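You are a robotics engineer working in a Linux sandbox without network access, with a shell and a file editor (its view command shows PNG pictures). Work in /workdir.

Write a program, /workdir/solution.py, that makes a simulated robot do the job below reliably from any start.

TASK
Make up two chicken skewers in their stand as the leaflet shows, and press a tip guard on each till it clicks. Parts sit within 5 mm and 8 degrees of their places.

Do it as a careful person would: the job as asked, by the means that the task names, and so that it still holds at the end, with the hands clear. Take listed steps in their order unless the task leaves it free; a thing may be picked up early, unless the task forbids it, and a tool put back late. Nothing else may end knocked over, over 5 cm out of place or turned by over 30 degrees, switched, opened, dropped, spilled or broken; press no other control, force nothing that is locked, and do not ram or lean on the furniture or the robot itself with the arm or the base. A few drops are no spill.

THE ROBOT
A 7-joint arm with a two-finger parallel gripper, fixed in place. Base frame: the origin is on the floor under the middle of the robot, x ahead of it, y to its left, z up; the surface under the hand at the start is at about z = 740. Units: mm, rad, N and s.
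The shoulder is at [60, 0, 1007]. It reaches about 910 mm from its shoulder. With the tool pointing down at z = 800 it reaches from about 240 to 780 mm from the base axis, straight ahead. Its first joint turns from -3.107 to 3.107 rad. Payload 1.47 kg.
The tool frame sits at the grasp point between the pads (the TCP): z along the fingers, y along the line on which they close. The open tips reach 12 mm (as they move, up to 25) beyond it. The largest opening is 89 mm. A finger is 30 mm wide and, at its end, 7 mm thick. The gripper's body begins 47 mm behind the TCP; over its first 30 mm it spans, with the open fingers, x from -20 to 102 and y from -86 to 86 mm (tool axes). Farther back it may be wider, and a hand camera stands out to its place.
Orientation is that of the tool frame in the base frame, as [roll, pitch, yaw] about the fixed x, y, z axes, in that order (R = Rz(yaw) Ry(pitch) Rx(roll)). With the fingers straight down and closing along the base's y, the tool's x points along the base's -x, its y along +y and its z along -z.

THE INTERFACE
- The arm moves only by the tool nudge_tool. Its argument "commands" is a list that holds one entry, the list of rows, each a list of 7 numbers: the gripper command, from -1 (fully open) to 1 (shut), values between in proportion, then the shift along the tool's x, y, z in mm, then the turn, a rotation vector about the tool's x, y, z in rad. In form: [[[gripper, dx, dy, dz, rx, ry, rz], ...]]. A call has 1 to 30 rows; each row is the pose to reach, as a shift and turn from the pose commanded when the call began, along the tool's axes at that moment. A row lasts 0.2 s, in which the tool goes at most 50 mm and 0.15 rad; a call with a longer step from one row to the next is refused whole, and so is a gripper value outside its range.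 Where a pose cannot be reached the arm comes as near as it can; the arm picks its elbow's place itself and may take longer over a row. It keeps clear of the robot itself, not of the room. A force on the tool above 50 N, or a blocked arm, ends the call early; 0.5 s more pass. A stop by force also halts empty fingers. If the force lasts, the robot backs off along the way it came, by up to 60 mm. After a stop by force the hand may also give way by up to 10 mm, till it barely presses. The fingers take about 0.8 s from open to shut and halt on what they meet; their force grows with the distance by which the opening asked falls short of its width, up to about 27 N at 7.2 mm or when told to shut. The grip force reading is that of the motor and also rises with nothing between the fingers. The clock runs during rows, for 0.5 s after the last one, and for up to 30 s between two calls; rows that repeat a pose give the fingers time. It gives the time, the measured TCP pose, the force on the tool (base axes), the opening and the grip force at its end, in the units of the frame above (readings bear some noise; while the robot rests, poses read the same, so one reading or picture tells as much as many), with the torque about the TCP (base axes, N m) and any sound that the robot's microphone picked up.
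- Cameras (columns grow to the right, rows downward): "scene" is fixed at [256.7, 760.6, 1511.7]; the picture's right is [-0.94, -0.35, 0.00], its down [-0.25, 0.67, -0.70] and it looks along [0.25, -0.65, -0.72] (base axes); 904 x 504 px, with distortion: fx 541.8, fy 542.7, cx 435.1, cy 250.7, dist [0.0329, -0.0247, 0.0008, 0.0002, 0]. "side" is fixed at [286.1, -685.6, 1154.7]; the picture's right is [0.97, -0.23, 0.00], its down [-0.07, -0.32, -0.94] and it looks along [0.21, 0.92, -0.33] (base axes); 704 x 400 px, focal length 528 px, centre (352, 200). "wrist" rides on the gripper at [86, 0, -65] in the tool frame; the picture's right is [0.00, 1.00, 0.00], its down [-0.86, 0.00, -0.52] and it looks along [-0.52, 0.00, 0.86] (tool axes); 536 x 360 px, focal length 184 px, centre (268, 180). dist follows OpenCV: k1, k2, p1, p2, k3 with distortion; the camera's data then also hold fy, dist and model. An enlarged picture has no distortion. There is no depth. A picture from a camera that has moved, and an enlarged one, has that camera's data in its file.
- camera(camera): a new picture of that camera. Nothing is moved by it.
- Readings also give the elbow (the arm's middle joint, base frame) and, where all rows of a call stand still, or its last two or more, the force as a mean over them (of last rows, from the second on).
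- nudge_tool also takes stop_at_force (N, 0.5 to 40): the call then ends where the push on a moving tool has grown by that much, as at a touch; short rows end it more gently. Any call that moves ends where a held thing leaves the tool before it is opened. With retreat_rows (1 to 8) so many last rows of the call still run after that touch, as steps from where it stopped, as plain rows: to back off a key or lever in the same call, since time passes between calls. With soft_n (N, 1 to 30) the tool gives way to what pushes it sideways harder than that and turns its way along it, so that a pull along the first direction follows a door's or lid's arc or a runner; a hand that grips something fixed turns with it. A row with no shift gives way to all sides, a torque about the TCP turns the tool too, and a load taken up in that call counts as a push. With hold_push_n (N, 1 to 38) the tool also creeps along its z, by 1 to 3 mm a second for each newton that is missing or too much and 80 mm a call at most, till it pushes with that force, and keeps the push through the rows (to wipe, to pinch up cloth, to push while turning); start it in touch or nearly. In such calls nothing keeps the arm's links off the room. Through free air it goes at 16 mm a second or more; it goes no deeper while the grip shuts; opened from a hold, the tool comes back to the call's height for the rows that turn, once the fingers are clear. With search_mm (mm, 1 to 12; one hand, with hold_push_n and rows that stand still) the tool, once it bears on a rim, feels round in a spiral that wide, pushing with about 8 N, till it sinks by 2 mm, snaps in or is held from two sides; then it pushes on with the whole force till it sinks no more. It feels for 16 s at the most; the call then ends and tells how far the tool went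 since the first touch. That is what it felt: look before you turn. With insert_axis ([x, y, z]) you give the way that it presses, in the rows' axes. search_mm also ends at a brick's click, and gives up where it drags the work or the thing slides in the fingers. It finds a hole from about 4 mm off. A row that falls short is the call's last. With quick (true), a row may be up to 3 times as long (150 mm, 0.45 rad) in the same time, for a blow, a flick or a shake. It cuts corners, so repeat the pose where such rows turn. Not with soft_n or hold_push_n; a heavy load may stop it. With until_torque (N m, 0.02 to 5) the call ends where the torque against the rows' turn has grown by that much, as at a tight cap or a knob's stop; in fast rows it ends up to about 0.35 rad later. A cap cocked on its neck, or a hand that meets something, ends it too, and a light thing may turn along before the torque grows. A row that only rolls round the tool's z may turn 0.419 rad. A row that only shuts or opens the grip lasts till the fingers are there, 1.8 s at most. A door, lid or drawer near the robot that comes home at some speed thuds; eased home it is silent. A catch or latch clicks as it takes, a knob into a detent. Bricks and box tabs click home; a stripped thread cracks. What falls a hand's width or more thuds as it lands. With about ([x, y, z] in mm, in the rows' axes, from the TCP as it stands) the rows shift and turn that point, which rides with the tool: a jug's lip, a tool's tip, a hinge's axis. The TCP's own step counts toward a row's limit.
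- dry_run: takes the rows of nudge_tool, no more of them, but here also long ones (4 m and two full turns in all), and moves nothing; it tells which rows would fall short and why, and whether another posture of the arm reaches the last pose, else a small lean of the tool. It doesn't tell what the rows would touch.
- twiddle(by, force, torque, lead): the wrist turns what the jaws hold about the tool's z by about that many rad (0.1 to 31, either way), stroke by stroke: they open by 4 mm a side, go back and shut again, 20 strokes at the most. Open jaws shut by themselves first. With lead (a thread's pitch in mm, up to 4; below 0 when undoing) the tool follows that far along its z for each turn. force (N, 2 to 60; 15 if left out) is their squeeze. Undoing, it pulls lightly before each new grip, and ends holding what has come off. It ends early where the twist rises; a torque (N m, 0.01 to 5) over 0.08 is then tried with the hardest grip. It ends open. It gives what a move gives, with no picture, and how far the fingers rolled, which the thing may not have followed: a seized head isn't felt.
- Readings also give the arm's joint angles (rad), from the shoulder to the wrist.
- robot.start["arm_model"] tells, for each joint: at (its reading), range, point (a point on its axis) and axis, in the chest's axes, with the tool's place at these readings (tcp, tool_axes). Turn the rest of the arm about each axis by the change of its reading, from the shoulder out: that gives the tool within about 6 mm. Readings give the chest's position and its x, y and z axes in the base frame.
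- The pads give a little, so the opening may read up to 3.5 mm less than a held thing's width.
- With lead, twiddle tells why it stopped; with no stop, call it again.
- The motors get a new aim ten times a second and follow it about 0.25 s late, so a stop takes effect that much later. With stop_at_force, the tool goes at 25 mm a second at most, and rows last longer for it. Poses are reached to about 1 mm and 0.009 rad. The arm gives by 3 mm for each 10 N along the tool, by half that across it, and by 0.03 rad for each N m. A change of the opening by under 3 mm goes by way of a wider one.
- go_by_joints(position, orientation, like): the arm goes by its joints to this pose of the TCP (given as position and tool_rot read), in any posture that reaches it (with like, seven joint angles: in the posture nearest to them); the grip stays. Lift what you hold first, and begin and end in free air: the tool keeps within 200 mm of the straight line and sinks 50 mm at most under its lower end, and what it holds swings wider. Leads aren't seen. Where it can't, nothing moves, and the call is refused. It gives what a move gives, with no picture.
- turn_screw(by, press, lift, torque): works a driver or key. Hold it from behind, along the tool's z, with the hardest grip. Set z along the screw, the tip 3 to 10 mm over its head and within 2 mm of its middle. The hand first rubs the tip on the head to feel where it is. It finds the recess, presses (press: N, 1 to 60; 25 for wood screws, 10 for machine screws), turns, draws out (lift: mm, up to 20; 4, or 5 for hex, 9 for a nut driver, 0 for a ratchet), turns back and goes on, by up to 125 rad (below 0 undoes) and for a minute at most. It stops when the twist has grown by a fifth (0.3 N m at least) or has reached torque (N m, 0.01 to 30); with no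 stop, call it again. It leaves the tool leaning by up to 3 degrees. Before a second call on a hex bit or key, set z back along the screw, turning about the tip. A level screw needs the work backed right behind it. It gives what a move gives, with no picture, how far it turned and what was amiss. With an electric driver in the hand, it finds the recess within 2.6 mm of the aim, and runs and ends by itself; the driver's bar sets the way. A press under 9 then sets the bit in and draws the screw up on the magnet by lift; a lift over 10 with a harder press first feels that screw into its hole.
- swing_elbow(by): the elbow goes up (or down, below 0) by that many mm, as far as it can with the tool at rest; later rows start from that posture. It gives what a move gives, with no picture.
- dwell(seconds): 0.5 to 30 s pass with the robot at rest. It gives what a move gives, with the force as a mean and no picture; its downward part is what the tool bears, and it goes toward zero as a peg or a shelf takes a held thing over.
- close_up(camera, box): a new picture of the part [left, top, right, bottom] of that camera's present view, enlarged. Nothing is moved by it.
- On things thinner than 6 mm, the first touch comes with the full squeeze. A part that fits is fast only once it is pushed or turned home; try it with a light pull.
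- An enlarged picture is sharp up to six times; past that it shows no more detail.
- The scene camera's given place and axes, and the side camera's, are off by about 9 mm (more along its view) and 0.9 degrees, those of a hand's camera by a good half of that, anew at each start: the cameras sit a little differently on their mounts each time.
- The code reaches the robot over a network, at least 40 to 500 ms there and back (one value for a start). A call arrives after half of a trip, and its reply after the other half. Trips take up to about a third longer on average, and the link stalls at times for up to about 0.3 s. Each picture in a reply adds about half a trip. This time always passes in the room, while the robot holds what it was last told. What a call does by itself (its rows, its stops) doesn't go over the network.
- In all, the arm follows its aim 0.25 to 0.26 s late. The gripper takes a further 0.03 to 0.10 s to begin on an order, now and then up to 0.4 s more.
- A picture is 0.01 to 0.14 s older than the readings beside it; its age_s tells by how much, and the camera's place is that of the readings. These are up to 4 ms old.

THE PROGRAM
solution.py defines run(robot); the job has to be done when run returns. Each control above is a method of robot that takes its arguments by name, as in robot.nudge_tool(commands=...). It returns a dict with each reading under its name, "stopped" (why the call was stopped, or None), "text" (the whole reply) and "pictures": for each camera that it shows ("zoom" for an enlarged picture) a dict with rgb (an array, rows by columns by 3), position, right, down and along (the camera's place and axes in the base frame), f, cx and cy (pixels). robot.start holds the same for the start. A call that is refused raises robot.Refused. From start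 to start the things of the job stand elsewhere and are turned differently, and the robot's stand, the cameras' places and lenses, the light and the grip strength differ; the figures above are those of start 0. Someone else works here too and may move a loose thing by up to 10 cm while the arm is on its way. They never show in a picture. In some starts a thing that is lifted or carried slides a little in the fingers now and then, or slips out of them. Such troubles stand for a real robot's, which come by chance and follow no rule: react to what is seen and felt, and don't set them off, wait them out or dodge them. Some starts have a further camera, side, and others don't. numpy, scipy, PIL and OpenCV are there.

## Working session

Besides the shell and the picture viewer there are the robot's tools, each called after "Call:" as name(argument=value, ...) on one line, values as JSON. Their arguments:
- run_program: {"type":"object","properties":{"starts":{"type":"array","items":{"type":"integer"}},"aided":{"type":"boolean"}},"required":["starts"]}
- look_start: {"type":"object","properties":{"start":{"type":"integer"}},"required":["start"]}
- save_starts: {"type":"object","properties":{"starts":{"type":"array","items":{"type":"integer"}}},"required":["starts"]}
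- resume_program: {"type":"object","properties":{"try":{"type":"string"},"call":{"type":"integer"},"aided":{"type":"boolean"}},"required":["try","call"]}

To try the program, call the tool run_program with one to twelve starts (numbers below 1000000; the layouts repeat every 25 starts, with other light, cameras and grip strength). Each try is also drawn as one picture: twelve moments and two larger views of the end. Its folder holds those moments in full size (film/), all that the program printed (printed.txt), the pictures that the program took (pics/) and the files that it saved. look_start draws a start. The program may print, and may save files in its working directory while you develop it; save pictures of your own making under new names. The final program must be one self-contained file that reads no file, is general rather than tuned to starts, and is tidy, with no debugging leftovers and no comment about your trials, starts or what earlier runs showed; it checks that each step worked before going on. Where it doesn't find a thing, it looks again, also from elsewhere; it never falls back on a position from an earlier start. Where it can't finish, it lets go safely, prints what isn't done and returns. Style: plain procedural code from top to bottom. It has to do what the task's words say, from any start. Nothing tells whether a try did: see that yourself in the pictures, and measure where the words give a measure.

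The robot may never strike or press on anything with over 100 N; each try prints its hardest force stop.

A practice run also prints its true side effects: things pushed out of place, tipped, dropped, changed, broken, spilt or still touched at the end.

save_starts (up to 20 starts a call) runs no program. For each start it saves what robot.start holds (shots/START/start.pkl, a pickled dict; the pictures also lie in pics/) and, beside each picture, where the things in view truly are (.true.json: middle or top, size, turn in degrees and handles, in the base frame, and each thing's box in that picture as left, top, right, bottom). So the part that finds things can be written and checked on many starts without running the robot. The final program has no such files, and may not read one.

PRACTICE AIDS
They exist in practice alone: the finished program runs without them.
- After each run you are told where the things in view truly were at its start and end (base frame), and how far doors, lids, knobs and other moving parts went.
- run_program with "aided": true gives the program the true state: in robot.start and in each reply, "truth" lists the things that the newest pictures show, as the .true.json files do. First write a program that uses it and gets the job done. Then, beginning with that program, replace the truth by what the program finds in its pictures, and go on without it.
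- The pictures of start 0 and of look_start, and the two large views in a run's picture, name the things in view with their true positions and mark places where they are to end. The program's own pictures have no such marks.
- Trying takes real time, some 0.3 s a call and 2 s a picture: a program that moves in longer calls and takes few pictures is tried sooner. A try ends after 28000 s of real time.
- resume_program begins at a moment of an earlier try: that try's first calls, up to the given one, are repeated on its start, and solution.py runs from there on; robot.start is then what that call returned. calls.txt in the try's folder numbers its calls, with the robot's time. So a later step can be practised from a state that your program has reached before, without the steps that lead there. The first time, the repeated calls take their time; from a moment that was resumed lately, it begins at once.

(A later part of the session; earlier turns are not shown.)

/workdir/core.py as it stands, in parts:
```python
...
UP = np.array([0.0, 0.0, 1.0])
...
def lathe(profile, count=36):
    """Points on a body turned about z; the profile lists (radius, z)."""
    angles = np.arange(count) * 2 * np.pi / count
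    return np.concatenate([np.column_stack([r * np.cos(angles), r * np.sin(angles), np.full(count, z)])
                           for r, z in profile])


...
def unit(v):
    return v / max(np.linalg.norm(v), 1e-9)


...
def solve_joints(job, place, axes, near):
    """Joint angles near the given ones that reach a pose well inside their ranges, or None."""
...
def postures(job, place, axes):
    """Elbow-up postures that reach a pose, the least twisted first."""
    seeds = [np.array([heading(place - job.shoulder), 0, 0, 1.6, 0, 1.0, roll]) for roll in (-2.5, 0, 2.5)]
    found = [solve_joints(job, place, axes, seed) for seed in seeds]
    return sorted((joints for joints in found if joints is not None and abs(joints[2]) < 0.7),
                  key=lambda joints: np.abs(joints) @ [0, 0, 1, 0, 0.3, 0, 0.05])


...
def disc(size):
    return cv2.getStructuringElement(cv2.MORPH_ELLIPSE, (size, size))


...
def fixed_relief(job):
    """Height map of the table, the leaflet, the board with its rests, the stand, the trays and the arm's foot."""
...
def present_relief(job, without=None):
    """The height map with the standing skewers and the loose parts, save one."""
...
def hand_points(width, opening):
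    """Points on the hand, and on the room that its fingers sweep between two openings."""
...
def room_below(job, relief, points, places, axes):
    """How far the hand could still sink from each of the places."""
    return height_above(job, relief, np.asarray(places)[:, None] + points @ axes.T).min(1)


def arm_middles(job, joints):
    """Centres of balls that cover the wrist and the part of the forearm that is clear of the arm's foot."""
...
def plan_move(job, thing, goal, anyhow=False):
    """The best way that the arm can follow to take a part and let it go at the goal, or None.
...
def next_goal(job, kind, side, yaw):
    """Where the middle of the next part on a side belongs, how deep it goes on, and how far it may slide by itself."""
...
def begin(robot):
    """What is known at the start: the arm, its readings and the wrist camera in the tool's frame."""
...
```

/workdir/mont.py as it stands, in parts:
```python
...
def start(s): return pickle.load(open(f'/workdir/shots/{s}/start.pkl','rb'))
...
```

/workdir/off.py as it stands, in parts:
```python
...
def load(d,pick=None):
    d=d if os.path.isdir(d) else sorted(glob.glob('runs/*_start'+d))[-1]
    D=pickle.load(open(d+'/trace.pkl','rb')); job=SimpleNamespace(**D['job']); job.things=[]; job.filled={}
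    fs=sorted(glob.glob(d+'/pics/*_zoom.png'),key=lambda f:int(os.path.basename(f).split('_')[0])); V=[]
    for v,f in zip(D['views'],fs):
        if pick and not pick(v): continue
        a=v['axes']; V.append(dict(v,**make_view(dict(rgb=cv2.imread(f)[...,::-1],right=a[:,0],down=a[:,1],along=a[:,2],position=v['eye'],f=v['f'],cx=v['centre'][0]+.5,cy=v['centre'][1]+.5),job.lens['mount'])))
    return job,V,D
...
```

View /workdir/runs/037_start202/film.png

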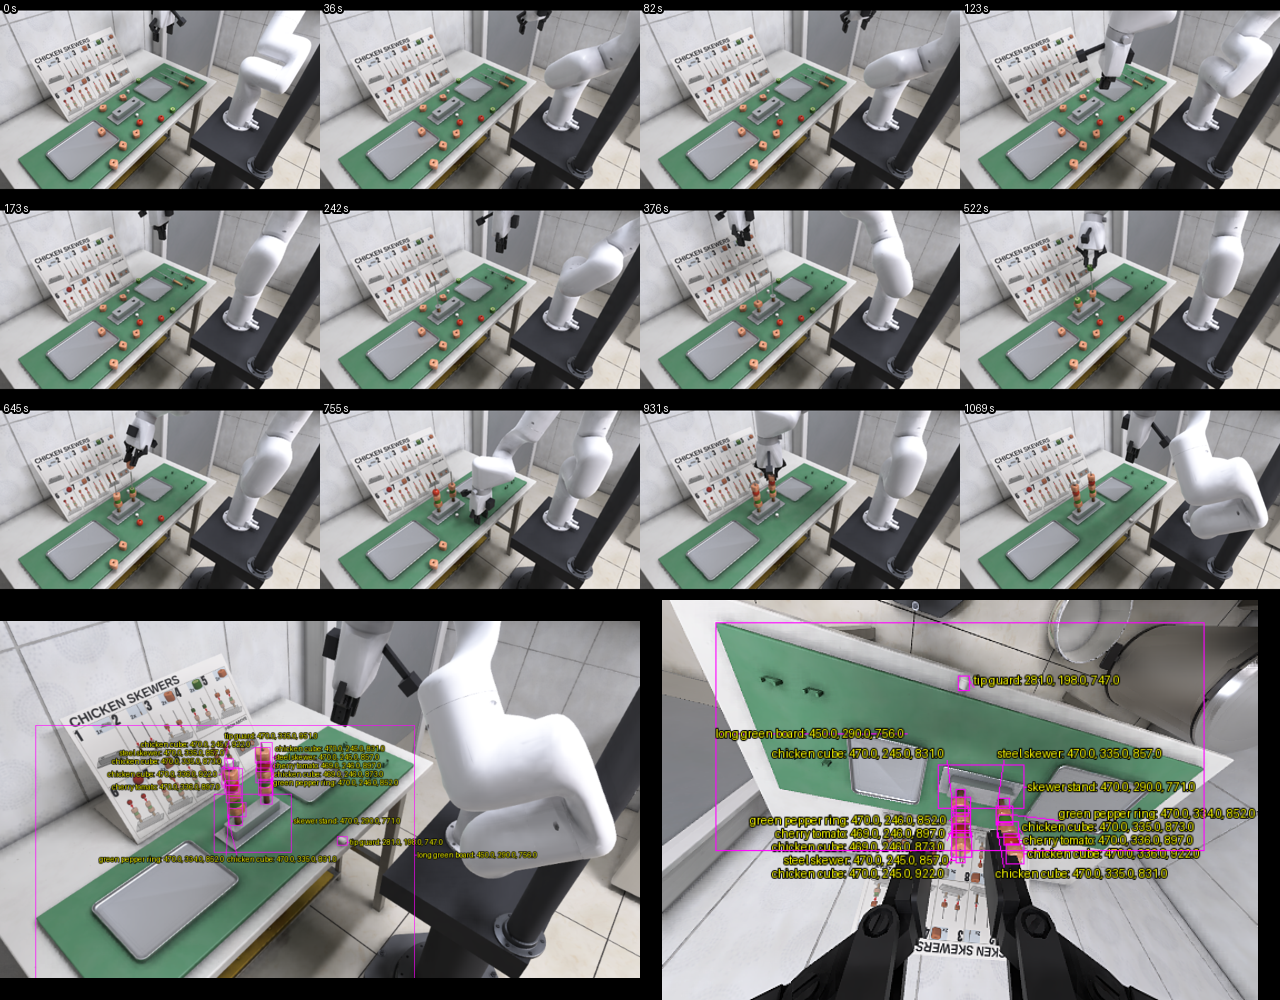

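```bash
cd /workdir && ls runs/037_start202 && ls runs/037_start202/pics | wc -l && tail -n 135 runs/037_start202/calls.txt | cut -c1-190
```

```text
calls.txt
film
film.png
pics
printed.txt
solution.py
400
440 799.8 s nudge_tool
441 804.1 s go_by_joints
442 805.4 s nudge_tool
443 805.7 s close_up
444 807.5 s nudge_tool
445 810.0 s nudge_tool
446 813.2 s nudge_tool
447 814.7 s nudge_tool
448 817.5 s nudge_tool
449 818.8 s nudge_tool
450 821.6 s go_by_joints
451 821.9 s close_up
452 823.9 s go_by_joints
453 824.3 s close_up
454 826.1 s go_by_joints
455 826.5 s close_up
456 829.2 s go_by_joints
457 829.6 s close_up
458 832.7 s go_by_joints
459 833.0 s close_up
460 836.2 s go_by_joints
461 836.5 s close_up
462 838.3 s go_by_joints
463 838.7 s close_up
464 843.6 s nudge_tool
465 847.5 s go_by_joints
466 849.7 s nudge_tool
467 850.1 s close_up
468 853.5 s nudge_tool
469 855.1 s nudge_tool
470 855.5 s close_up
471 857.7 s nudge_tool
472 860.0 s nudge_tool
473 861.5 s go_by_joints
474 862.9 s nudge_tool
475 863.3 s close_up
476 865.1 s nudge_tool
477 867.6 s nudge_tool
478 869.8 s nudge_tool
479 871.3 s nudge_tool
480 873.5 s nudge_tool
481 874.8 s nudge_tool
482 878.8 s go_by_joints
483 879.1 s close_up
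484 881.6 s go_by_joints
485 881.9 s close_up
486 883.8 s go_by_joints
487 884.1 s close_up
488 887.1 s go_by_joints
489 887.4 s close_up
490 890.6 s go_by_joints
491 890.9 s close_up
492 893.9 s go_by_joints
493 894.3 s close_up
494 896.0 s go_by_joints
495 896.3 s close_up
496 901.4 s nudge_tool
497 904.9 s go_by_joints
498 907.3 s nudge_tool
499 907.6 s close_up
500 911.1 s nudge_tool
501 912.8 s nudge_tool
502 913.1 s close_up
503 915.3 s nudge_tool
504 917.5 s nudge_tool
505 923.1 s go_by_joints
506 924.3 s nudge_tool
507 924.7 s close_up
508 926.5 s nudge_tool
509 929.0 s nudge_tool
510 931.2 s nudge_tool
511 932.7 s nudge_tool
512 934.9 s nudge_tool
513 936.2 s nudge_tool
514 939.3 s go_by_joints
515 939.6 s close_up
516 941.6 s go_by_joints
517 942.0 s close_up
518 943.8 s go_by_joints
519 944.2 s close_up
520 946.4 s go_by_joints
521 946.7 s close_up
522 949.0 s go_by_joints
523 949.4 s close_up
524 952.9 s go_by_joints
525 953.2 s close_up
526 956.2 s go_by_joints
527 956.5 s close_up
528 963.4 s nudge_tool
529 966.8 s go_by_joints
530 969.1 s nudge_tool
531 969.4 s close_up
532 972.9 s nudge_tool
533 974.3 s nudge_tool
534 974.6 s close_up
535 976.9 s nudge_tool
536 979.1 s nudge_tool
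537 983.8 s go_by_joints
538 985.2 s nudge_tool
539 985.5 s close_up
540 987.4 s nudge_tool
541 989.8 s nudge_tool
542 991.1 s nudge_tool
543 993.3 s nudge_tool
544 995.2 s nudge_tool
545 996.8 s nudge_tool
546 998.2 s nudge_tool
547 1001.2 s go_by_joints
548 1001.6 s close_up
549 1004.1 s go_by_joints
550 1004.4 s close_up
551 1006.3 s go_by_joints
552 1006.6 s close_up
553 1009.0 s go_by_joints
554 1009.4 s close_up
555 1011.3 s go_by_joints
556 1011.7 s close_up
557 1014.1 s go_by_joints
558 1014.5 s close_up
559 1016.3 s go_by_joints
560 1016.7 s close_up
561 1023.2 s nudge_tool
562 1027.0 s go_by_joints
563 1031.5 s go_by_joints
564 1037.4 s nudge_tool
565 1040.0 s nudge_tool
566 1040.4 s close_up
567 1043.8 s nudge_tool
568 1045.5 s nudge_tool
569 1045.8 s close_up
570 1048.1 s nudge_tool
571 1050.7 s nudge_tool
572 1063.6 s nudge_tool
573 1065.0 s nudge_tool
574 1068.5 s nudge_tool
```

```bash
cd /workdir && cat build.sh && ls src && cp final_v1.py solution.py && cat >> solution.py <<'E'


def run(robot):
    print(robot.start["text"])
    job = SimpleNamespace(robot=robot, opening=0, clicked=False)
    print(robot.start.keys())
    q = np.array(robot.start["joint angles"]); p = np.array(robot.start["position"]); o = robot.start["tool_rot"]
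    for d in ([0,0,0],[0,0,30],[60,40,30],[0,0,100]):
        try:
            r = robot.go_by_joints(position=(p+d).tolist(), orientation=o, like=q.tolist())
            print(d, r["text"][:400])
        except robot.Refused as e:
            print(d, 'REFUSED', e)
E
```

```text
#!/bin/bash
# usage: build.sh [dev files...]
cd /workdir; python - "$@" <<'PY'
import sys,glob
parts=[open(f).read().strip('\n') for f in sorted(glob.glob('src/*.py'))]
open('core.py','w').write('\n\n\n'.join(parts)+'\n')
open('solution.py','w').write('\n\n\n'.join(parts+[open('dev/%s.py'%f).read().strip('\n') for f in sys.argv[1:]])+'\n')
PY
python -m py_compile solution.py && wc -l solution.py
00_head.py
05_shapes.py
10_fit.py
20_arm.py
30_look.py
35_relief.py
40_spot.py
45_pose.py
50_find.py
60_plan.py
70_act.py
90_run.py
```

Call:
resume_program(try="037_start202", call=571)

```text
start 202: the program ran to its end; ended at 1051 s after 4 calls; force stops 0; side effects: skewer tip0 is still touched; picture: runs/038_start202/film.png
truly, at the start (base frame, mm): steel skewer middle [441.0, -30.0, 771.0], turned -90.0 degrees; chicken cube middle [450.0, 452.0, 770.0], turned 171.0 degrees; green pepper ring middle [307.0, 155.0, 763.0], turned -40.0 degrees; chicken cube middle [542.0, 246.0, 766.0], turned -118.0 degrees; cherry tomato middle [313.0, 233.0, 766.0], turned 86.0 degrees; chicken cube middle [335.0, 366.0, 766.0], turned -34.0 degrees; steel skewer middle [441.0, -90.0, 771.0], turned -90.0 degrees; chicken cube middle [558.0, 357.0, 766.0], turned -53.0 degrees; green pepper ring middle [583.0, 94.0, 763.0], turned -137.0 degrees; chicken cube middle [334.0, 441.0, 766.0], turned 24.0 degrees; cherry tomato middle [368.0, 311.0, 766.0], turned -84.0 degrees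; chicken cube middle [302.0, 517.0, 766.0], turned -151.0 degrees; tip guard middle [410.0, 285.0, 763.0], turned 9.0 degrees; tip guard middle [561.0, 193.0, 763.0], turned -107.0 degrees; steel vegetable tray middle [480.0, 90.0, 760.0], turned -90.0 degrees; skewer stand middle [470.0, 290.0, 771.0], turned -90.0 degrees
truly, at the end (base frame, mm): steel skewer middle [470.0, 335.0, 857.0], turned 16.0 degrees; chicken cube middle [470.0, 335.0, 873.0], turned -40.0 degrees; green pepper ring middle [470.0, 246.0, 852.0], turned -72.0 degrees; chicken cube middle [470.0, 335.0, 831.0], turned -91.0 degrees; cherry tomato middle [469.0, 246.0, 897.0], turned -63.0 degrees; chicken cube middle [469.0, 246.0, 873.0], turned -5.0 degrees; steel skewer middle [470.0, 245.0, 857.0], turned -11.0 degrees; chicken cube middle [470.0, 245.0, 831.0], turned -55.0 degrees; green pepper ring middle [470.0, 334.0, 852.0], turned 143.0 degrees; chicken cube middle [470.0, 336.0, 922.0], turned 10.0 degrees; cherry tomato middle [470.0, 336.0, 897.0], turned 36.0 degrees; chicken cube middle [470.0, 245.0, 922.0], turned 45.0 degrees; tip guard middle [360.0, 238.0, 1053.0], turned 0.0 degrees; tip guard middle [470.0, 335.0, 951.0], turned 88.0 degrees; skewer stand middle [470.0, 290.0, 771.0], turned -90.0 degrees; long green board middle [450.0, 290.0, 756.0], turned -90.0 degrees
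clock: 1048.6
position: [297.2, 197.2, 1044.5]
tool_rot: [-3.141, 0.174, -2.882]
wrist_force: [-0.4, 0.1, -1.1]
torque: [-0.02, 0.0, 0.01]
finger_gap: 14.8
grasp_force: 24.0
joint angles: [-1.075, -1.646, 0.656, 2.342, 1.021, 2.103, 2.473]
elbow: [-55.6, 274.7, 1026.0]
joints allow a turn about the tool's z of: [0.873, 0.0]
chest position: [-0.2, -0.0, 1007.3]
chest axes: [[1.0, 0.0, 0.0001], [0.0, 1.0, 0.0], [-0.0001, 0.0, 1.0]]
dict_keys(['stopped', 'text', 'clock', 'position', 'tool_rot', 'wrist_force', 'torque', 'finger_gap', 'grasp_force', 'joint angles', 'elbow', "joints allow a turn about the tool's z of", 'chest position', 'chest axes', 'pictures', 'arm_model'])
[0, 0, 0] REFUSED it found no way there; nothing moved
[0, 0, 30] REFUSED it found no way there; nothing moved
[60, 40, 30] clock: 1050.6
position: [357.3, 236.9, 1074.4]
tool_rot: [-3.14, 0.173, -2.882]
wrist_force: [0.5, -0.7, -0.6]
torque: [0.0, -0.04, -0.02]
finger_gap: 14.4
grasp_force: 23.8
joint angles: [-1.169, -1.464, 0.761, 2.096, 1.098, 2.033, 2.581]
elbow: [-19.0, 278.5, 1075.8]
chest position: [-0.1, -0.0, 1007.3]
chest axes: [[1.0, 0.0, 0.0], [0.0, 1.0, 0.0], [0.0, 0.0, 1.0]]
[0, 0, 100] REFUSED it found no way there; nothing moved
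```

```bash
cd /workdir && ls shots | head -30 | tr '\n' ' '; cat > t50.py <<'E'
from core import *
import pickle
np.set_printoptions(precision=3,suppress=True,linewidth=160)
st=pickle.load(open('shots/2/start.pkl','rb'))
job=begin(SimpleNamespace(start=st))
print(job.arm['range'].T, job.shoulder)
job.board=(np.array([450,290,754.]),np.eye(3)); job.stand=(np.array([470,290,754.]),np.eye(3))
job.trays=[(np.array([450,540,754.]),np.eye(3)),(np.array([480,90,754.]),np.eye(3))]
job.ground=fixed_relief(job); job.filled={0:172,1:146}
th=SimpleNamespace(kind='guard',place=np.array([410,285,763.]),score=1,pose=(np.array([410,285,763.]),np.eye(3)))
job.things=[th]
goal=next_goal(job,'guard',1,None)
p=plan_move(job,th,goal)
print(p.cost,p.take,p.leave)
for inward in (0,70,-70,140):
    high=np.append(p.take.place[:2],p.take.high[2])+inward*unit((job.shoulder-p.take.place)*[1,1,0])
    print(inward,postures(job,high,p.take.axes))
E
python t50.py; cat dev/trace.py | head -120
```

```text
0 1 10 109 11 115 12 128 13 14 15 16 17 18 19 2 20 21 22 23 24 25 26 27 28 29 3 30 31 32 [[-3.054 -2.025 -3.054 -0.052 -3.054 -1.658 -3.054]
 [ 3.054  2.059  3.054  3.159  3.054  3.107  3.054]] [  59.9    0.  1007. ]
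0.424762616846356 namespace(high=array([ 406.18 ,  285.   , 1045.422]), above=array([406.18 , 285.   , 839.666]), place=array([406.18 , 285.   , 784.666]), axes=array([[-0.985,  0.   ,  0.174],
       [ 0.   ,  1.   , -0.   ],
       [-0.174,  0.   , -0.985]]), joints=array([ 0.689, -0.209,  0.051,  2.074, -0.117,  1.149, -2.361])) namespace(high=array([ 471.91 ,  241.692, 1047.   ]), above=array([ 471.91 ,  241.692, 1008.666]), place=array([471.91 , 241.692, 972.666]), axes=array([[ 0.492, -0.866, -0.087],
       [-0.853, -0.5  ,  0.15 ],
       [-0.174, -0.   , -0.985]]), joints=array([ 0.489, -0.001, -0.041,  1.818,  0.179,  1.341,  1.452]))
0 [array([ 0.689, -0.209,  0.051,  2.074, -0.117,  1.149, -2.361]), array([ 0.901, -0.21 , -0.142,  2.073, -0.164,  1.155, -2.324])]
70 [array([ 0.674, -0.45 ,  0.068,  2.284, -0.095,  1.179, -2.374]), array([ 1.085, -0.467, -0.268,  2.277, -0.266,  1.21 , -2.223])]
-70 [array([ 0.717,  0.026,  0.021,  1.822, -0.128,  1.166, -2.361]), array([ 0.69 ,  0.026,  0.047,  1.822, -0.129,  1.166, -2.361])]
140 [array([ 0.676, -0.706,  0.074,  2.455, -0.072,  1.262, -2.388]), array([ 1.2  , -0.743, -0.302,  2.44 , -0.356,  1.333, -2.108])]
import pickle as _pk, sys as _sys, time as _time
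np.set_printoptions(precision=2,suppress=True,linewidth=200)
_D=dict(views=[],calls=[],n=0); _LOG=open('trace.txt','w')
def log(*a): print(*a,file=_LOG,flush=True)
def _stack():
    f=_sys._getframe(2); out=[]
    while f and f.f_code.co_name!='run':
        if not f.f_code.co_name.startswith(('<','_')): out.append(f.f_code.co_name)
        f=f.f_back
    return out
def _dump(job):
    _pk.dump(dict(_D,job={k:v for k,v in vars(job).items() if k in ('arm','chest','shoulder','board','stand','trays','gains','lens')}),open('trace.pkl','wb'))
_snap=snap
def snap(job,target,span,*a):
    v=_snap(job,target,span,*a); v['n']=len(_D['views'])
    _D['views'].append(dict({k:x for k,x in v.items() if k in('eye','axes','f','centre','n')},target=target,span=span,p=job.place,R=job.axes,gap=job.reading['finger_gap'],stack=_stack(),truth=_D.get('truth'),call=_D['n']))
    return v
_SKIP=('stopped','text','clock','position','tool_rot','wrist_force','torque','finger_gap','grasp_force','elbow',"joints allow a turn about the tool's z of",'chest position','chest axes','truth','pictures','arm_model','joint angles')
class _Spy:
    def __init__(s,r): s.r=r; s.start=r.start; s.Refused=r.Refused; _D['truth0']=r.start.get('truth')
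    def __getattr__(s,n):
        def _f(**k):
            try: r=getattr(s.r,n)(**k)
            except s.Refused as e:
                log('   REFUSED',n,'/'.join(_stack()[::-1]),{a:np.round(b,2) for a,b in k.items() if a not in('commands','camera')},str(e)[:150]); raise
            _D['n']+=1
            if 'like' in k and np.abs(np.subtract(k['like'],r['joint angles'])).max()>.6: log('POSTURE FAILED',np.array(k['like']),r['joint angles'])
            if _D['n']>2500: raise SystemError('too many calls')
            if r.get('truth') is not None: _D['truth']=r['truth']
            if 'position' in r:
                st=_stack()
                if 'look' not in st or r['stopped']:
                    log('  #%d'%_D['n'],'t%.0f'%r['clock'],'/'.join(st[:3][::-1]),r['position'],'F',r['wrist_force'],'gap',r['finger_gap'],(r['stopped'] or '')[:90],{a:b for a,b in r.items() if a not in _SKIP and not a.startswith('stopped')} or '')
            return r
        return _f
```

```bash
cd /workdir && ls runs/037_start202/pics | tail -n 16; python - <<'E'
import cv2,glob,json,numpy as np
fs=sorted(glob.glob('runs/037_start202/pics/*.png')+glob.glob('runs/037_start202/pics/*.jpg'))[-6:]
ims=[cv2.resize(cv2.imread(f),(536,360)) for f in fs]
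for f in fs: print(f,open(f[:-4]+'.json').read()[:200].replace('\n',' '))
cv2.imwrite('v/a.png',np.vstack([np.hstack(ims[:3]),np.hstack(ims[3:])]))
E
```

```text
608_zoom.json
608_zoom.png
610_zoom.json
610_zoom.png
612_zoom.json
612_zoom.png
614_zoom.json
614_zoom.png
616_zoom.json
616_zoom.png
618_zoom.json
618_zoom.png
631_zoom.json
631_zoom.png
634_zoom.json
634_zoom.png
runs/037_start202/pics/612_zoom.png {"position": [410.9, 286.3, 1132.2], "right": [0.6281, -0.7781, 0.001], "down": [-0.7476, -0.6031, 0.2781], "along": [-0.2158, -0.1755, -0.9606], "f": 493.3, "cx": 271.1, "cy": 326.1, "age_s": 0.026}
runs/037_start202/pics/614_zoom.png {"position": [330.6, 268.6, 1142.7], "right": [0.7067, -0.7075, -0.0034], "down": [-0.7036, -0.7034, 0.101], "along": [-0.0739, -0.069, -0.9949], "f": 1102.8, "cx": 138.7, "cy": 502.8, "age_s": 0.041}
runs/037_start202/pics/616_zoom.png {"position": [580.0, 285.5, 1100.6], "right": [0.4796, -0.8775, 0.0007], "down": [-0.6889, -0.376, 0.6198], "along": [-0.5435, -0.2978, -0.7848], "f": 1102.8, "cx": 535.9, "cy": 477.0, "age_s": 0.054}
runs/037_start202/pics/618_zoom.png {"position": [409.6, 455.0, 1103.5], "right": [0.7903, -0.6127, -0.0006], "down": [-0.4935, -0.6371, 0.5921], "along": [-0.3632, -0.4677, -0.8059], "f": 1102.8, "cx": -56.9, "cy": 480.0, "age_s": 0.04
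runs/037_start202/pics/631_zoom.png {"position": [313.9, 260.6, 888.2], "right": [-0.2581, 0.9661, -0.0], "down": [0.7269, 0.1942, 0.6587], "along": [0.6364, 0.17, -0.7524], "f": 847.1, "cx": 278.8, "cy": 228.2, "age_s": 0.033}
runs/037_start202/pics/634_zoom.png {"position": [314.1, 260.9, 832.7], "right": [-0.2578, 0.9662, -0.0002], "down": [0.7269, 0.1941, 0.6587], "along": [0.6365, 0.1696, -0.7524], "f": 625.4, "cx": 278.7, "cy": 23.1, "age_s": 0.036}
```

View /workdir/v/a.png

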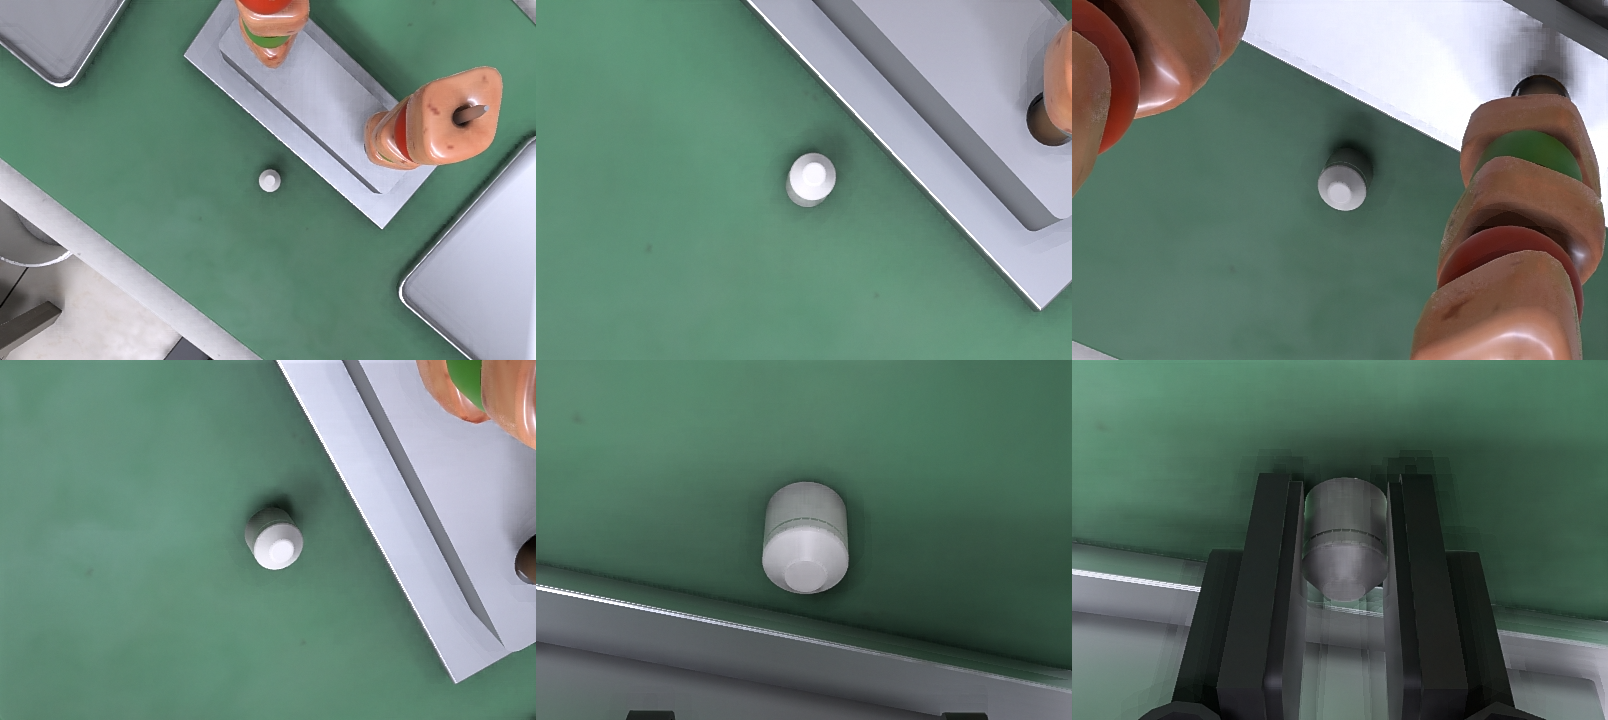

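```bash
cd /workdir && cat >> t50.py <<'E'
relief=cv2.dilate(present_relief(job,th),disc(11))
points=hand_points(15.1,29.1)
belly = lathe([(r, -np.sqrt(52 ** 2 - r ** 2)) for r in range(2, 52, 7)])
axes=Rotation.from_euler('xyz',[-3.141,.174,-2.882]).as_matrix()
place=np.array([410,285,763])-axes@[0,0,22]
above=place+55*UP
for inward in (0,70,-70,140):
    high=np.append(place[:2],1045)+inward*unit((job.shoulder-place)*[1,1,0])
    print(inward,high,room_below(job, relief, points, np.linspace(above, high, 30), axes).min())
    for first in postures(job,high,axes):
        j=first; print('  first',first)
        for stop in ((high+above)/2,above,place):
            j=solve_joints(job,stop,axes,j)
            if j is None: print('   none');break
            print('    ',j,room_below(job, relief, belly, arm_middles(job, j), np.eye(3)).min())
E
python t50.py | tail -n 40; grep -h REFUSED runs/03[56]*/trace.txt | cut -c1-260 | head -50
```

```text
0 [array([ 0.689, -0.209,  0.051,  2.074, -0.117,  1.149, -2.361]), array([ 0.901, -0.21 , -0.142,  2.073, -0.164,  1.155, -2.324])]
70 [array([ 0.674, -0.45 ,  0.068,  2.284, -0.095,  1.179, -2.374]), array([ 1.085, -0.467, -0.268,  2.277, -0.266,  1.21 , -2.223])]
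-70 [array([ 0.717,  0.026,  0.021,  1.822, -0.128,  1.166, -2.361]), array([ 0.69 ,  0.026,  0.047,  1.822, -0.129,  1.166, -2.361])]
140 [array([ 0.676, -0.706,  0.074,  2.455, -0.072,  1.262, -2.388]), array([ 1.2  , -0.743, -0.302,  2.44 , -0.356,  1.333, -2.108])]
0 [ 406.316  284.035 1045.   ] 57.456114381924635
  first [ 0.708 -0.23   0.014  2.102 -0.083  1.115 -2.649]
     [ 0.703 -0.148  0.013  2.322 -0.103  0.814 -2.619] 313.45779395990394
     [ 0.7    0.046  0.004  2.445 -0.158  0.499 -2.563] 210.79179192910306
     [-0.214  0.319  0.865  2.421 -0.749  0.45  -2.124] 155.8106584636231
  first [ 0.946 -0.234 -0.2    2.101 -0.142  1.121 -2.602]
     [ 0.938 -0.152 -0.215  2.321 -0.151  0.818 -2.583] 313.4577879355754
     [ 0.927  0.047 -0.221  2.446 -0.137  0.498 -2.579] 210.79167533513692
     [-0.214  0.319  0.865  2.421 -0.749  0.45  -2.124] 155.81557833843885
70 [ 352.185  239.652 1045.   ] 57.456114381924635
  first [ 0.718 -0.471  0.011  2.308 -0.081  1.151 -2.645]
     [ 0.71  -0.268  0.009  2.438 -0.103  0.818 -2.617] 313.45773977081217
     [ 0.705  0.046 -0.001  2.445 -0.158  0.499 -2.564] 210.7917512845071
     [-0.214  0.319  0.865  2.421 -0.749  0.45  -2.124] 155.81076121156457
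  first [ 1.153 -0.504 -0.341  2.3   -0.279  1.186 -2.473]
     [ 1.153 -0.292 -0.414  2.432 -0.267  0.839 -2.491] 313.4577280517681
     [ 1.124  0.05  -0.416  2.446 -0.117  0.496 -2.593] 210.79188130243097
     [-0.214  0.319  0.865  2.421 -0.749  0.45  -2.124] 155.82045421780902
-70 [ 460.446  328.418 1045.   ] -43.43825031722247
  first [ 0.702  0.005  0.016  1.854 -0.086  1.127 -2.652]
     [ 0.7   -0.034  0.014  2.199 -0.104  0.823 -2.621] 303.7066366614845
     [ 0.698  0.046  0.007  2.445 -0.158  0.499 -2.563] 210.79184380440677
     [-0.214  0.319  0.865  2.421 -0.749  0.45  -2.124] 155.81061197184567
  first [ 0.697  0.005  0.021  1.854 -0.086  1.127 -2.652]
     [ 0.695 -0.034  0.02   2.199 -0.104  0.823 -2.622] 303.7066363458928
     [ 0.693  0.046  0.012  2.445 -0.159  0.499 -2.563] 210.79184707479988
     [-0.214  0.319  0.865  2.421 -0.749  0.45  -2.124] 155.810505967528
140 [ 298.054  195.269 1045.   ] 57.456114381924635
  first [ 0.731 -0.729  0.01   2.477 -0.078  1.241 -2.642]
     [ 0.718 -0.394  0.005  2.547 -0.103  0.836 -2.615] 313.4577534272946
     [ 0.711  0.046 -0.007  2.445 -0.157  0.499 -2.564] 210.79172403420455
     [-0.214  0.319  0.865  2.421 -0.749  0.45  -2.124] 155.8108831575613
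  first [ 1.267 -0.793 -0.366  2.459 -0.386  1.323 -2.341]
     [ 1.293 -0.456 -0.535  2.532 -0.407  0.895 -2.376] 313.45778219217095
     [ 1.239  0.053 -0.531  2.446 -0.104  0.496 -2.603] 210.7926240176388
   none
   REFUSED go_by_joints add_part/deliver/come_above/travel/swing {'position': array([ 570.1 ,  138.24, 1047.32]), 'like': array([ 0.07,  0.11, -0.04,  1.77,  0.59,  1.29,  1.43]), 'orientation': array([ 3.14,  0.56, -1.57])} it found no way there; nothing move
   REFUSED go_by_joints add_part/pick_up/come_above/travel/swing {'position': array([ 297.45,  195.92, 1045.42]), 'like': array([-0.42, -1.11,  0.7 ,  2.42,  0.66,  1.52,  2.9 ]), 'orientation': array([ 3.14,  0.17, -2.88])} it found no way there; nothing move
   REFUSED go_by_joints add_part/pick_up/come_above/travel/swing {'position': array([ 297.45,  195.92, 1045.42]), 'like': array([-0.42, -1.11,  0.7 ,  2.42,  0.66,  1.52,  2.9 ]), 'orientation': array([ 3.14,  0.17, -2.88])} it found no way there; nothing move
   REFUSED go_by_joints add_part/pick_up/come_above/travel/swing {'position': array([ 297.45,  195.92, 1045.42]), 'like': array([-0.42, -1.11,  0.7 ,  2.42,  0.66,  1.52,  2.9 ]), 'orientation': array([ 3.14,  0.17, -2.88])} it found no way there; nothing move
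   REFUSED go_by_joints add_part/pick_up/come_above/travel/swing {'position': array([ 297.45,  195.92, 1045.42]), 'like': array([-0.42, -1.11,  0.7 ,  2.42,  0.66,  1.52,  2.9 ]), 'orientation': array([ 3.14,  0.17, -2.88])} it found no way there; nothing move
   REFUSED go_by_joints add_part/pick_up/come_above/travel/swing {'position': array([ 297.45,  195.92, 1045.42]), 'like': array([-0.59, -1.24,  0.73,  2.4 ,  0.77,  1.65,  2.78]), 'orientation': array([ 3.14,  0.17, -2.88])} it found no way there; nothing move
   REFUSED go_by_joints add_part/pick_up/come_above/travel/swing {'position': array([ 297.45,  195.92, 1045.42]), 'like': array([-0.71, -1.35,  0.74,  2.39,  0.85,  1.75,  2.7 ]), 'orientation': array([ 3.14,  0.17, -2.88])} it found no way there; nothing move
   REFUSED go_by_joints add_part/deliver/come_above/travel/swing {'position': array([ 471.14,  242.64, 1047.  ]), 'like': array([ 0.49, -0.  , -0.04,  1.82,  0.18,  1.34,  1.46]), 'orientation': array([ 3.14,  0.17, -1.05])} it found no way there; nothing move
   REFUSED go_by_joints add_part/deliver/come_above/travel/swing {'position': array([ 461.5 ,  248.57, 1143.  ]), 'like': array([ 0.99,  0.2 ,  0.05,  1.6 , -1.  ,  1.91, -1.11]), 'orientation': array([3.14, 1.13, 2.09])} it found no way there; nothing moved
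   REFUSED go_by_joints add_part/deliver/come_above/travel/swing {'position': array([ 337.55,  164.24, 1050.  ]), 'like': array([-0.18, -1.19,  0.64,  2.65,  0.53,  1.07,  0.12]), 'orientation': array([ 3.14, -0.52, -0.  ])} it found no way there; nothing move
   REFUSED go_by_joints add_part/deliver/come_above/travel/swing {'position': array([ 337.55,  164.24, 1050.  ]), 'like': array([-0.18, -1.19,  0.64,  2.65,  0.53,  1.07,  0.12]), 'orientation': array([ 3.14, -0.52, -0.  ])} it found no way there; nothing move
   REFUSED go_by_joints add_part/pick_up/come_above/travel/swing {'position': array([ 174.84, -128.38, 1045.75]), 'like': array([-1.33, -1.24,  0.09,  2.65,  0.29,  1.68, -1.3 ]), 'orientation': array([ 3.14, -0.21,  0.03])} it found no way there; nothing move
   REFUSED go_by_joints add_part/pick_up/come_above/travel/swing {'position': array([ 174.84, -128.38, 1045.75]), 'like': array([-1.33, -1.24,  0.09,  2.65,  0.29,  1.68, -1.3 ]), 'orientation': array([ 3.14, -0.21,  0.03])} it found no way there; nothing move
   REFUSED go_by_joints add_part/pick_up/come_above/travel/swing {'position': array([ 174.84, -128.38, 1045.75]), 'like': array([-0.98, -1.23, -0.06,  2.66,  0.12,  1.61, -1.03]), 'orientation': array([ 3.14, -0.21,  0.03])} it found no way there; nothing move
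   REFUSED go_by_joints add_part/pick_up/come_above/travel/swing {'position': array([ 174.84, -128.38, 1045.75]), 'like': array([-0.66, -1.28, -0.2 ,  2.66, -0.05,  1.6 , -0.77]), 'orientation': array([ 3.14, -0.21,  0.03])} it found no way there; nothing move
   REFUSED go_by_joints add_part/pick_up/come_above/travel/swing {'position': array([ 276.4 ,   -1.26, 1043.2 ]), 'like': array([-0.63, -1.03,  0.36,  2.52,  0.31,  1.62, -0.43]), 'orientation': array([-3.14, -0.  ,  0.  ])} it found no way there; nothing move
   REFUSED go_by_joints add_part/pick_up/come_above/travel/swing {'position': array([ 276.4 ,   -1.26, 1043.2 ]), 'like': array([-0.63, -1.03,  0.36,  2.52,  0.31,  1.62, -0.43]), 'orientation': array([-3.14, -0.  ,  0.  ])} it found no way there; nothing move
   REFUSED go_by_joints add_part/deliver/come_above/travel/swing {'position': array([ 222.64,  569.43, 1143.  ]), 'like': array([ 1.69,  0.34, -0.02,  1.46, -1.12,  1.57, -1.32]), 'orientation': array([3.14, 1.13, 3.14])} it found no way there; nothing moved
   REFUSED go_by_joints add_part/deliver/come_above/travel/swing {'position': array([ 230.41,  568.83, 1050.  ]), 'like': array([ 1.55,  0.29, -0.09,  1.55, -0.55,  1.24, -1.59]), 'orientation': array([-3.14,  0.56, -3.06])} it found no way there; nothing move
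   REFUSED go_by_joints add_part/deliver/come_above/travel/swing {'position': array([ 257.26,  534.63, 1143.  ]), 'like': array([ 1.59,  0.2 ,  0.02,  1.64, -1.14,  1.49, -1.3 ]), 'orientation': array([3.14, 1.13, 3.14])} it found no way there; nothing moved
   REFUSED go_by_joints add_part/deliver/come_above/travel/swing {'position': array([ 348.82,  463.52, 1143.  ]), 'like': array([0.53, 0.46, 0.09, 1.27, 1.01, 1.88, 1.24]), 'orientation': array([ 3.14,  1.13, -0.52])} it found no way there; nothing moved
   REFUSED go_by_joints add_part/deliver/come_above/travel/swing {'position': array([ 272.76,  528.47, 1050.  ]), 'like': array([ 1.15,  0.09, -0.02,  1.78,  0.19,  1.  ,  2.54]), 'orientation': array([ 3.14,  0.31, -1.48])} it found no way there; nothing move
   REFUSED go_by_joints add_part/deliver/come_above/travel/swing {'position': array([ 340.5 ,  465.48, 1050.  ]), 'like': array([ 0.83,  0.13, -0.02,  1.74,  0.59,  1.26,  1.5 ]), 'orientation': array([ 3.14,  0.56, -0.87])} it found no way there; nothing move
   REFUSED go_by_joints add_part/deliver/come_above/travel/swing {'position': array([ 274.78,  532.83, 1050.  ]), 'like': array([1.05, 0.31, 0.09, 1.42, 0.15, 1.38, 1.72]), 'orientation': array([ 3.14,  0.17, -0.61])} it found no way there; nothing moved
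   REFUSED go_by_joints add_part/deliver/come_above/travel/swing {'position': array([ 223.09,  560.17, 1143.  ]), 'like': array([ 1.42, -0.04,  0.17,  2.06, -1.59,  1.02, -1.17]), 'orientation': array([-3.14,  1.36, -2.62])} it found no way there; nothing move
   REFUSED go_by_joints add_part/deliver/come_above/travel/swing {'position': array([ 393.57,  112.76, 1050.  ]), 'like': array([-0.33, -1.02,  0.59,  2.64,  0.53,  0.93, -0.07]), 'orientation': array([ 3.14, -0.52,  0.  ])} it found no way there; nothing move
   REFUSED go_by_joints add_part/deliver/come_above/travel/swing {'position': array([ 393.57,  112.76, 1050.  ]), 'like': array([-0.33, -1.02,  0.59,  2.64,  0.53,  0.93, -0.07]), 'orientation': array([ 3.14, -0.52,  0.  ])} it found no way there; nothing move
   REFUSED go_by_joints add_part/choose_plan/examine/look_round/look/travel/swing {'position': array([ 120.44, -291.44, 1047.  ]), 'like': array([-1.37, -0.67,  0.  ,  2.4 , -0.  ,  1.36,  0.  ]), 'orientation': array([-3.14, -0.05, -1.37])} it found no way th
   REFUSED go_by_joints add_part/choose_plan/examine/look_round/look/travel/swing {'position': array([ 120.44, -291.44, 1047.  ]), 'like': array([-1.37, -0.67,  0.  ,  2.4 , -0.  ,  1.36,  0.  ]), 'orientation': array([-3.14, -0.05, -1.37])} it found no way th
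   REFUSED go_by_joints add_part/pick_up/come_above/travel/swing {'position': array([ 180.71, -150.09, 1047.2 ]), 'like': array([-0.76, -1.37, -0.34,  2.73,  0.  ,  1.46, -0.86]), 'orientation': array([ 3.14, -0.44, -0.01])} it found no way there; nothing move
   REFUSED go_by_joints add_part/pick_up/come_above/travel/swing {'position': array([ 180.71, -150.09, 1047.2 ]), 'like': array([-0.76, -1.37, -0.34,  2.73,  0.  ,  1.46, -0.86]), 'orientation': array([ 3.14, -0.44, -0.01])} it found no way there; nothing move
   REFUSED go_by_joints add_part/choose_plan/examine/scan/look/travel/swing {'position': array([ 214.69, -275.2 , 1047.  ]), 'like': array([-1.06, -0.81,  0.  ,  2.56, -0.  ,  1.12,  0.  ]), 'orientation': array([ 3.14, -0.28, -1.06])} it found no way there; n
   REFUSED go_by_joints add_part/choose_plan/examine/scan/look/travel/swing {'position': array([ 214.69, -275.2 , 1047.  ]), 'like': array([-1.06, -0.81,  0.  ,  2.56, -0.  ,  1.12,  0.  ]), 'orientation': array([ 3.14, -0.28, -1.06])} it found no way there; n
```

```bash
cd /workdir && grep -l plan_move t*.py | tr '\n' ' '; echo; for f in $(grep -l plan_move t*.py | head -3); do wc -l $f; done; ls -t $(grep -l plan_move t*.py) | sed -n 2,3p | xargs tail -n 45; cat ed.py
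```

```text
t10.py t23.py t48.py t49.py t50.py 
33 t10.py
13 t23.py
6 t48.py
==> t49.py <==
"""hemmed-in cubes: is there a plan at the first chicken step, under measuring noise"""
from t10 import *
rng=np.random.default_rng(0)
for s in map(int,sys.argv[1:]):
    job=mk(s); job.filled={0:31,1:31}; job.things=[t for t in job.things if t.kind!='skewer']
    for th in job.things:
        loc=(th.place-job.stand[0])@job.stand[1]
        if th.kind!='chicken' or not(30<loc[0]<110 and abs(loc[1])<100): continue
        out=[]
        for i in range(3):
            th.pose=th.true[0]+rng.normal(0,.9,3)*[1,1,0],turn(rng.normal(0,.03)*UP)@th.true[1]
            a=plan_move(job,th,next_goal(job,'chicken',0,-90)); b=a or plan_detour(job,th); out.append('direct' if a else 'detour%.1f'%b.cost if b else 'NONE')
        th.pose=None; print(s,loc[:2].round(),*out,flush=True)

==> t48.py <==
from off import *
for d,n,kind,filled,side in (('029_start30',66,'skewer',{0:31},1),('029_start27',439,'guard',{0:172,1:122},1),('029_start26',286,'tomato',{0:122,1:97},1),('029_start35',500,'guard',{0:172,1:122},1)):
    job,V,D=load('runs/'+d,lambda v:n<=v['n']<n+3); job.ground=fixed_relief(job); job.filled=filled; job.failed=[]
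    p,R,q=find_pose(job,V,kind,V[0]['target']); th=SimpleNamespace(kind=kind,place=p,pose=(p,R),score=1); job.things=[th]
    t=time.time(); a=plan_move(job,th,next_goal(job,kind,side,None)); b=a or plan_detour(job,th)
    print(d,kind,round(q,2),(p-job.stand[0])@job.stand[1],'direct' if a else 'detour' if b else None,b and ((p-b.take.place)@b.take.axes,b.take.axes[2],b.goal.lean,b.opening),round(time.time()-t,1))
import re,glob
def sub(old,new,files='src/*.py'):
    hits=[f for f in glob.glob('/workdir/'+files) if old in open(f).read()]
    assert len(hits)==1 and open(hits[0]).read().count(old)==1,(old,hits)
    s=open(hits[0]).read(); open(hits[0],'w').write(s.replace(old,new))
def fn(name,new,files='src/*.py'):
    for f in glob.glob('/workdir/'+files):
        s=open(f).read(); m=re.search(r'^def %s\(.*?(?=^\S|\Z)'%name,s,re.S|re.M)
        if m: open(f,'w').write(s[:m.start()]+(new.strip('\n')+'\n\n\n' if new.strip() else '')+s[m.end():]); return
    raise KeyError(name)
```

```bash
cd /workdir && cat t10.py
```

```text
from off import *
from mont import start
def mk(s):
    job=begin(SimpleNamespace(start=start(s))); T=truth(s); m,B=board_of(T); m[2]=754
    job.board=(m,B); job.stand=(m+B@[20,0,0],B); job.trays=[(m+B@[0,250,0],B),(m+B@[30,-200,0],B)]; job.ground=fixed_relief(job)
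    for t in T:
        if t['name'] not in KIND: continue
        k=KIND[t['name']]; c=np.array(t['centre']); R=turn(t['yaw']*DEGREE*UP)
        if k=='skewer': R=R@turn([-np.pi/2,0,0])
        elif t['tilt']: R=(B if abs(((c-m)@B)[1])<440 else turn(np.pi/2*UP)@B)@turn([0,-t['tilt']*DEGREE,0])
        else: c[2]+=HEIGHT[k]/2-height_above(job,job.ground,c)
        job.things.append(SimpleNamespace(kind=k,place=c-(k=='skewer')*68*R[:,2],score=1,pose=None,true=(c,R)))
    return job
if __name__=='__main__':
  for s in map(int,sys.argv[1:]):
    job=mk(s); out=[]; t0=time.time(); holes=[job.stand[0]+job.stand[1]@[0,y,34] for y in (45,-45)]
    for k,yaws in RECIPE:
        for i in (0,1):
            goal=next_goal(job,k,i,yaws and yaws[i])
            plan=None
            for th in [t for t in job.things if t.kind==k]:
                th.pose=th.true; p=plan_move(job,th,goal)
                if p and (not plan or p.cost<plan.cost): plan=p
                if plan and plan.cost<3.2: break
            if not plan:
                if not [t for t in job.things if t.kind==k]: out.append('--'); continue
                plan=plan_detour(job,th); out.append(('DETOUR' if plan else 'NONE')+str((k,*((th.place-job.stand[0])@job.stand[1])[:2].round().tolist(),round(wrap(heading(th.pose[1][:,0])-heading(job.stand[1][:,0]),np.pi/2)/DEGREE))).replace(' ',''))
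            if plan:
                th=plan.thing; hold=(th.pose[0]-plan.take.place)@plan.take.axes
                out.append('%s%.1f/t%.0f/f%.0f%s'%(k[0],plan.cost,-np.degrees(np.arctan2(plan.leave.axes[2,0],-plan.leave.axes[2,2])),(plan.leave.place+plan.leave.axes@hold-plan.goal.place)[2],'!'*int(plan.opening<plan.release)))
            job.things=[t for t in job.things if t is not th]
            job.filled[i]=31 if k=='skewer' else 165-goal.depth+HEIGHT[k]
    print(s,'%.0fs'%(time.time()-t0),' '.join(out).replace('-0','0'))
```

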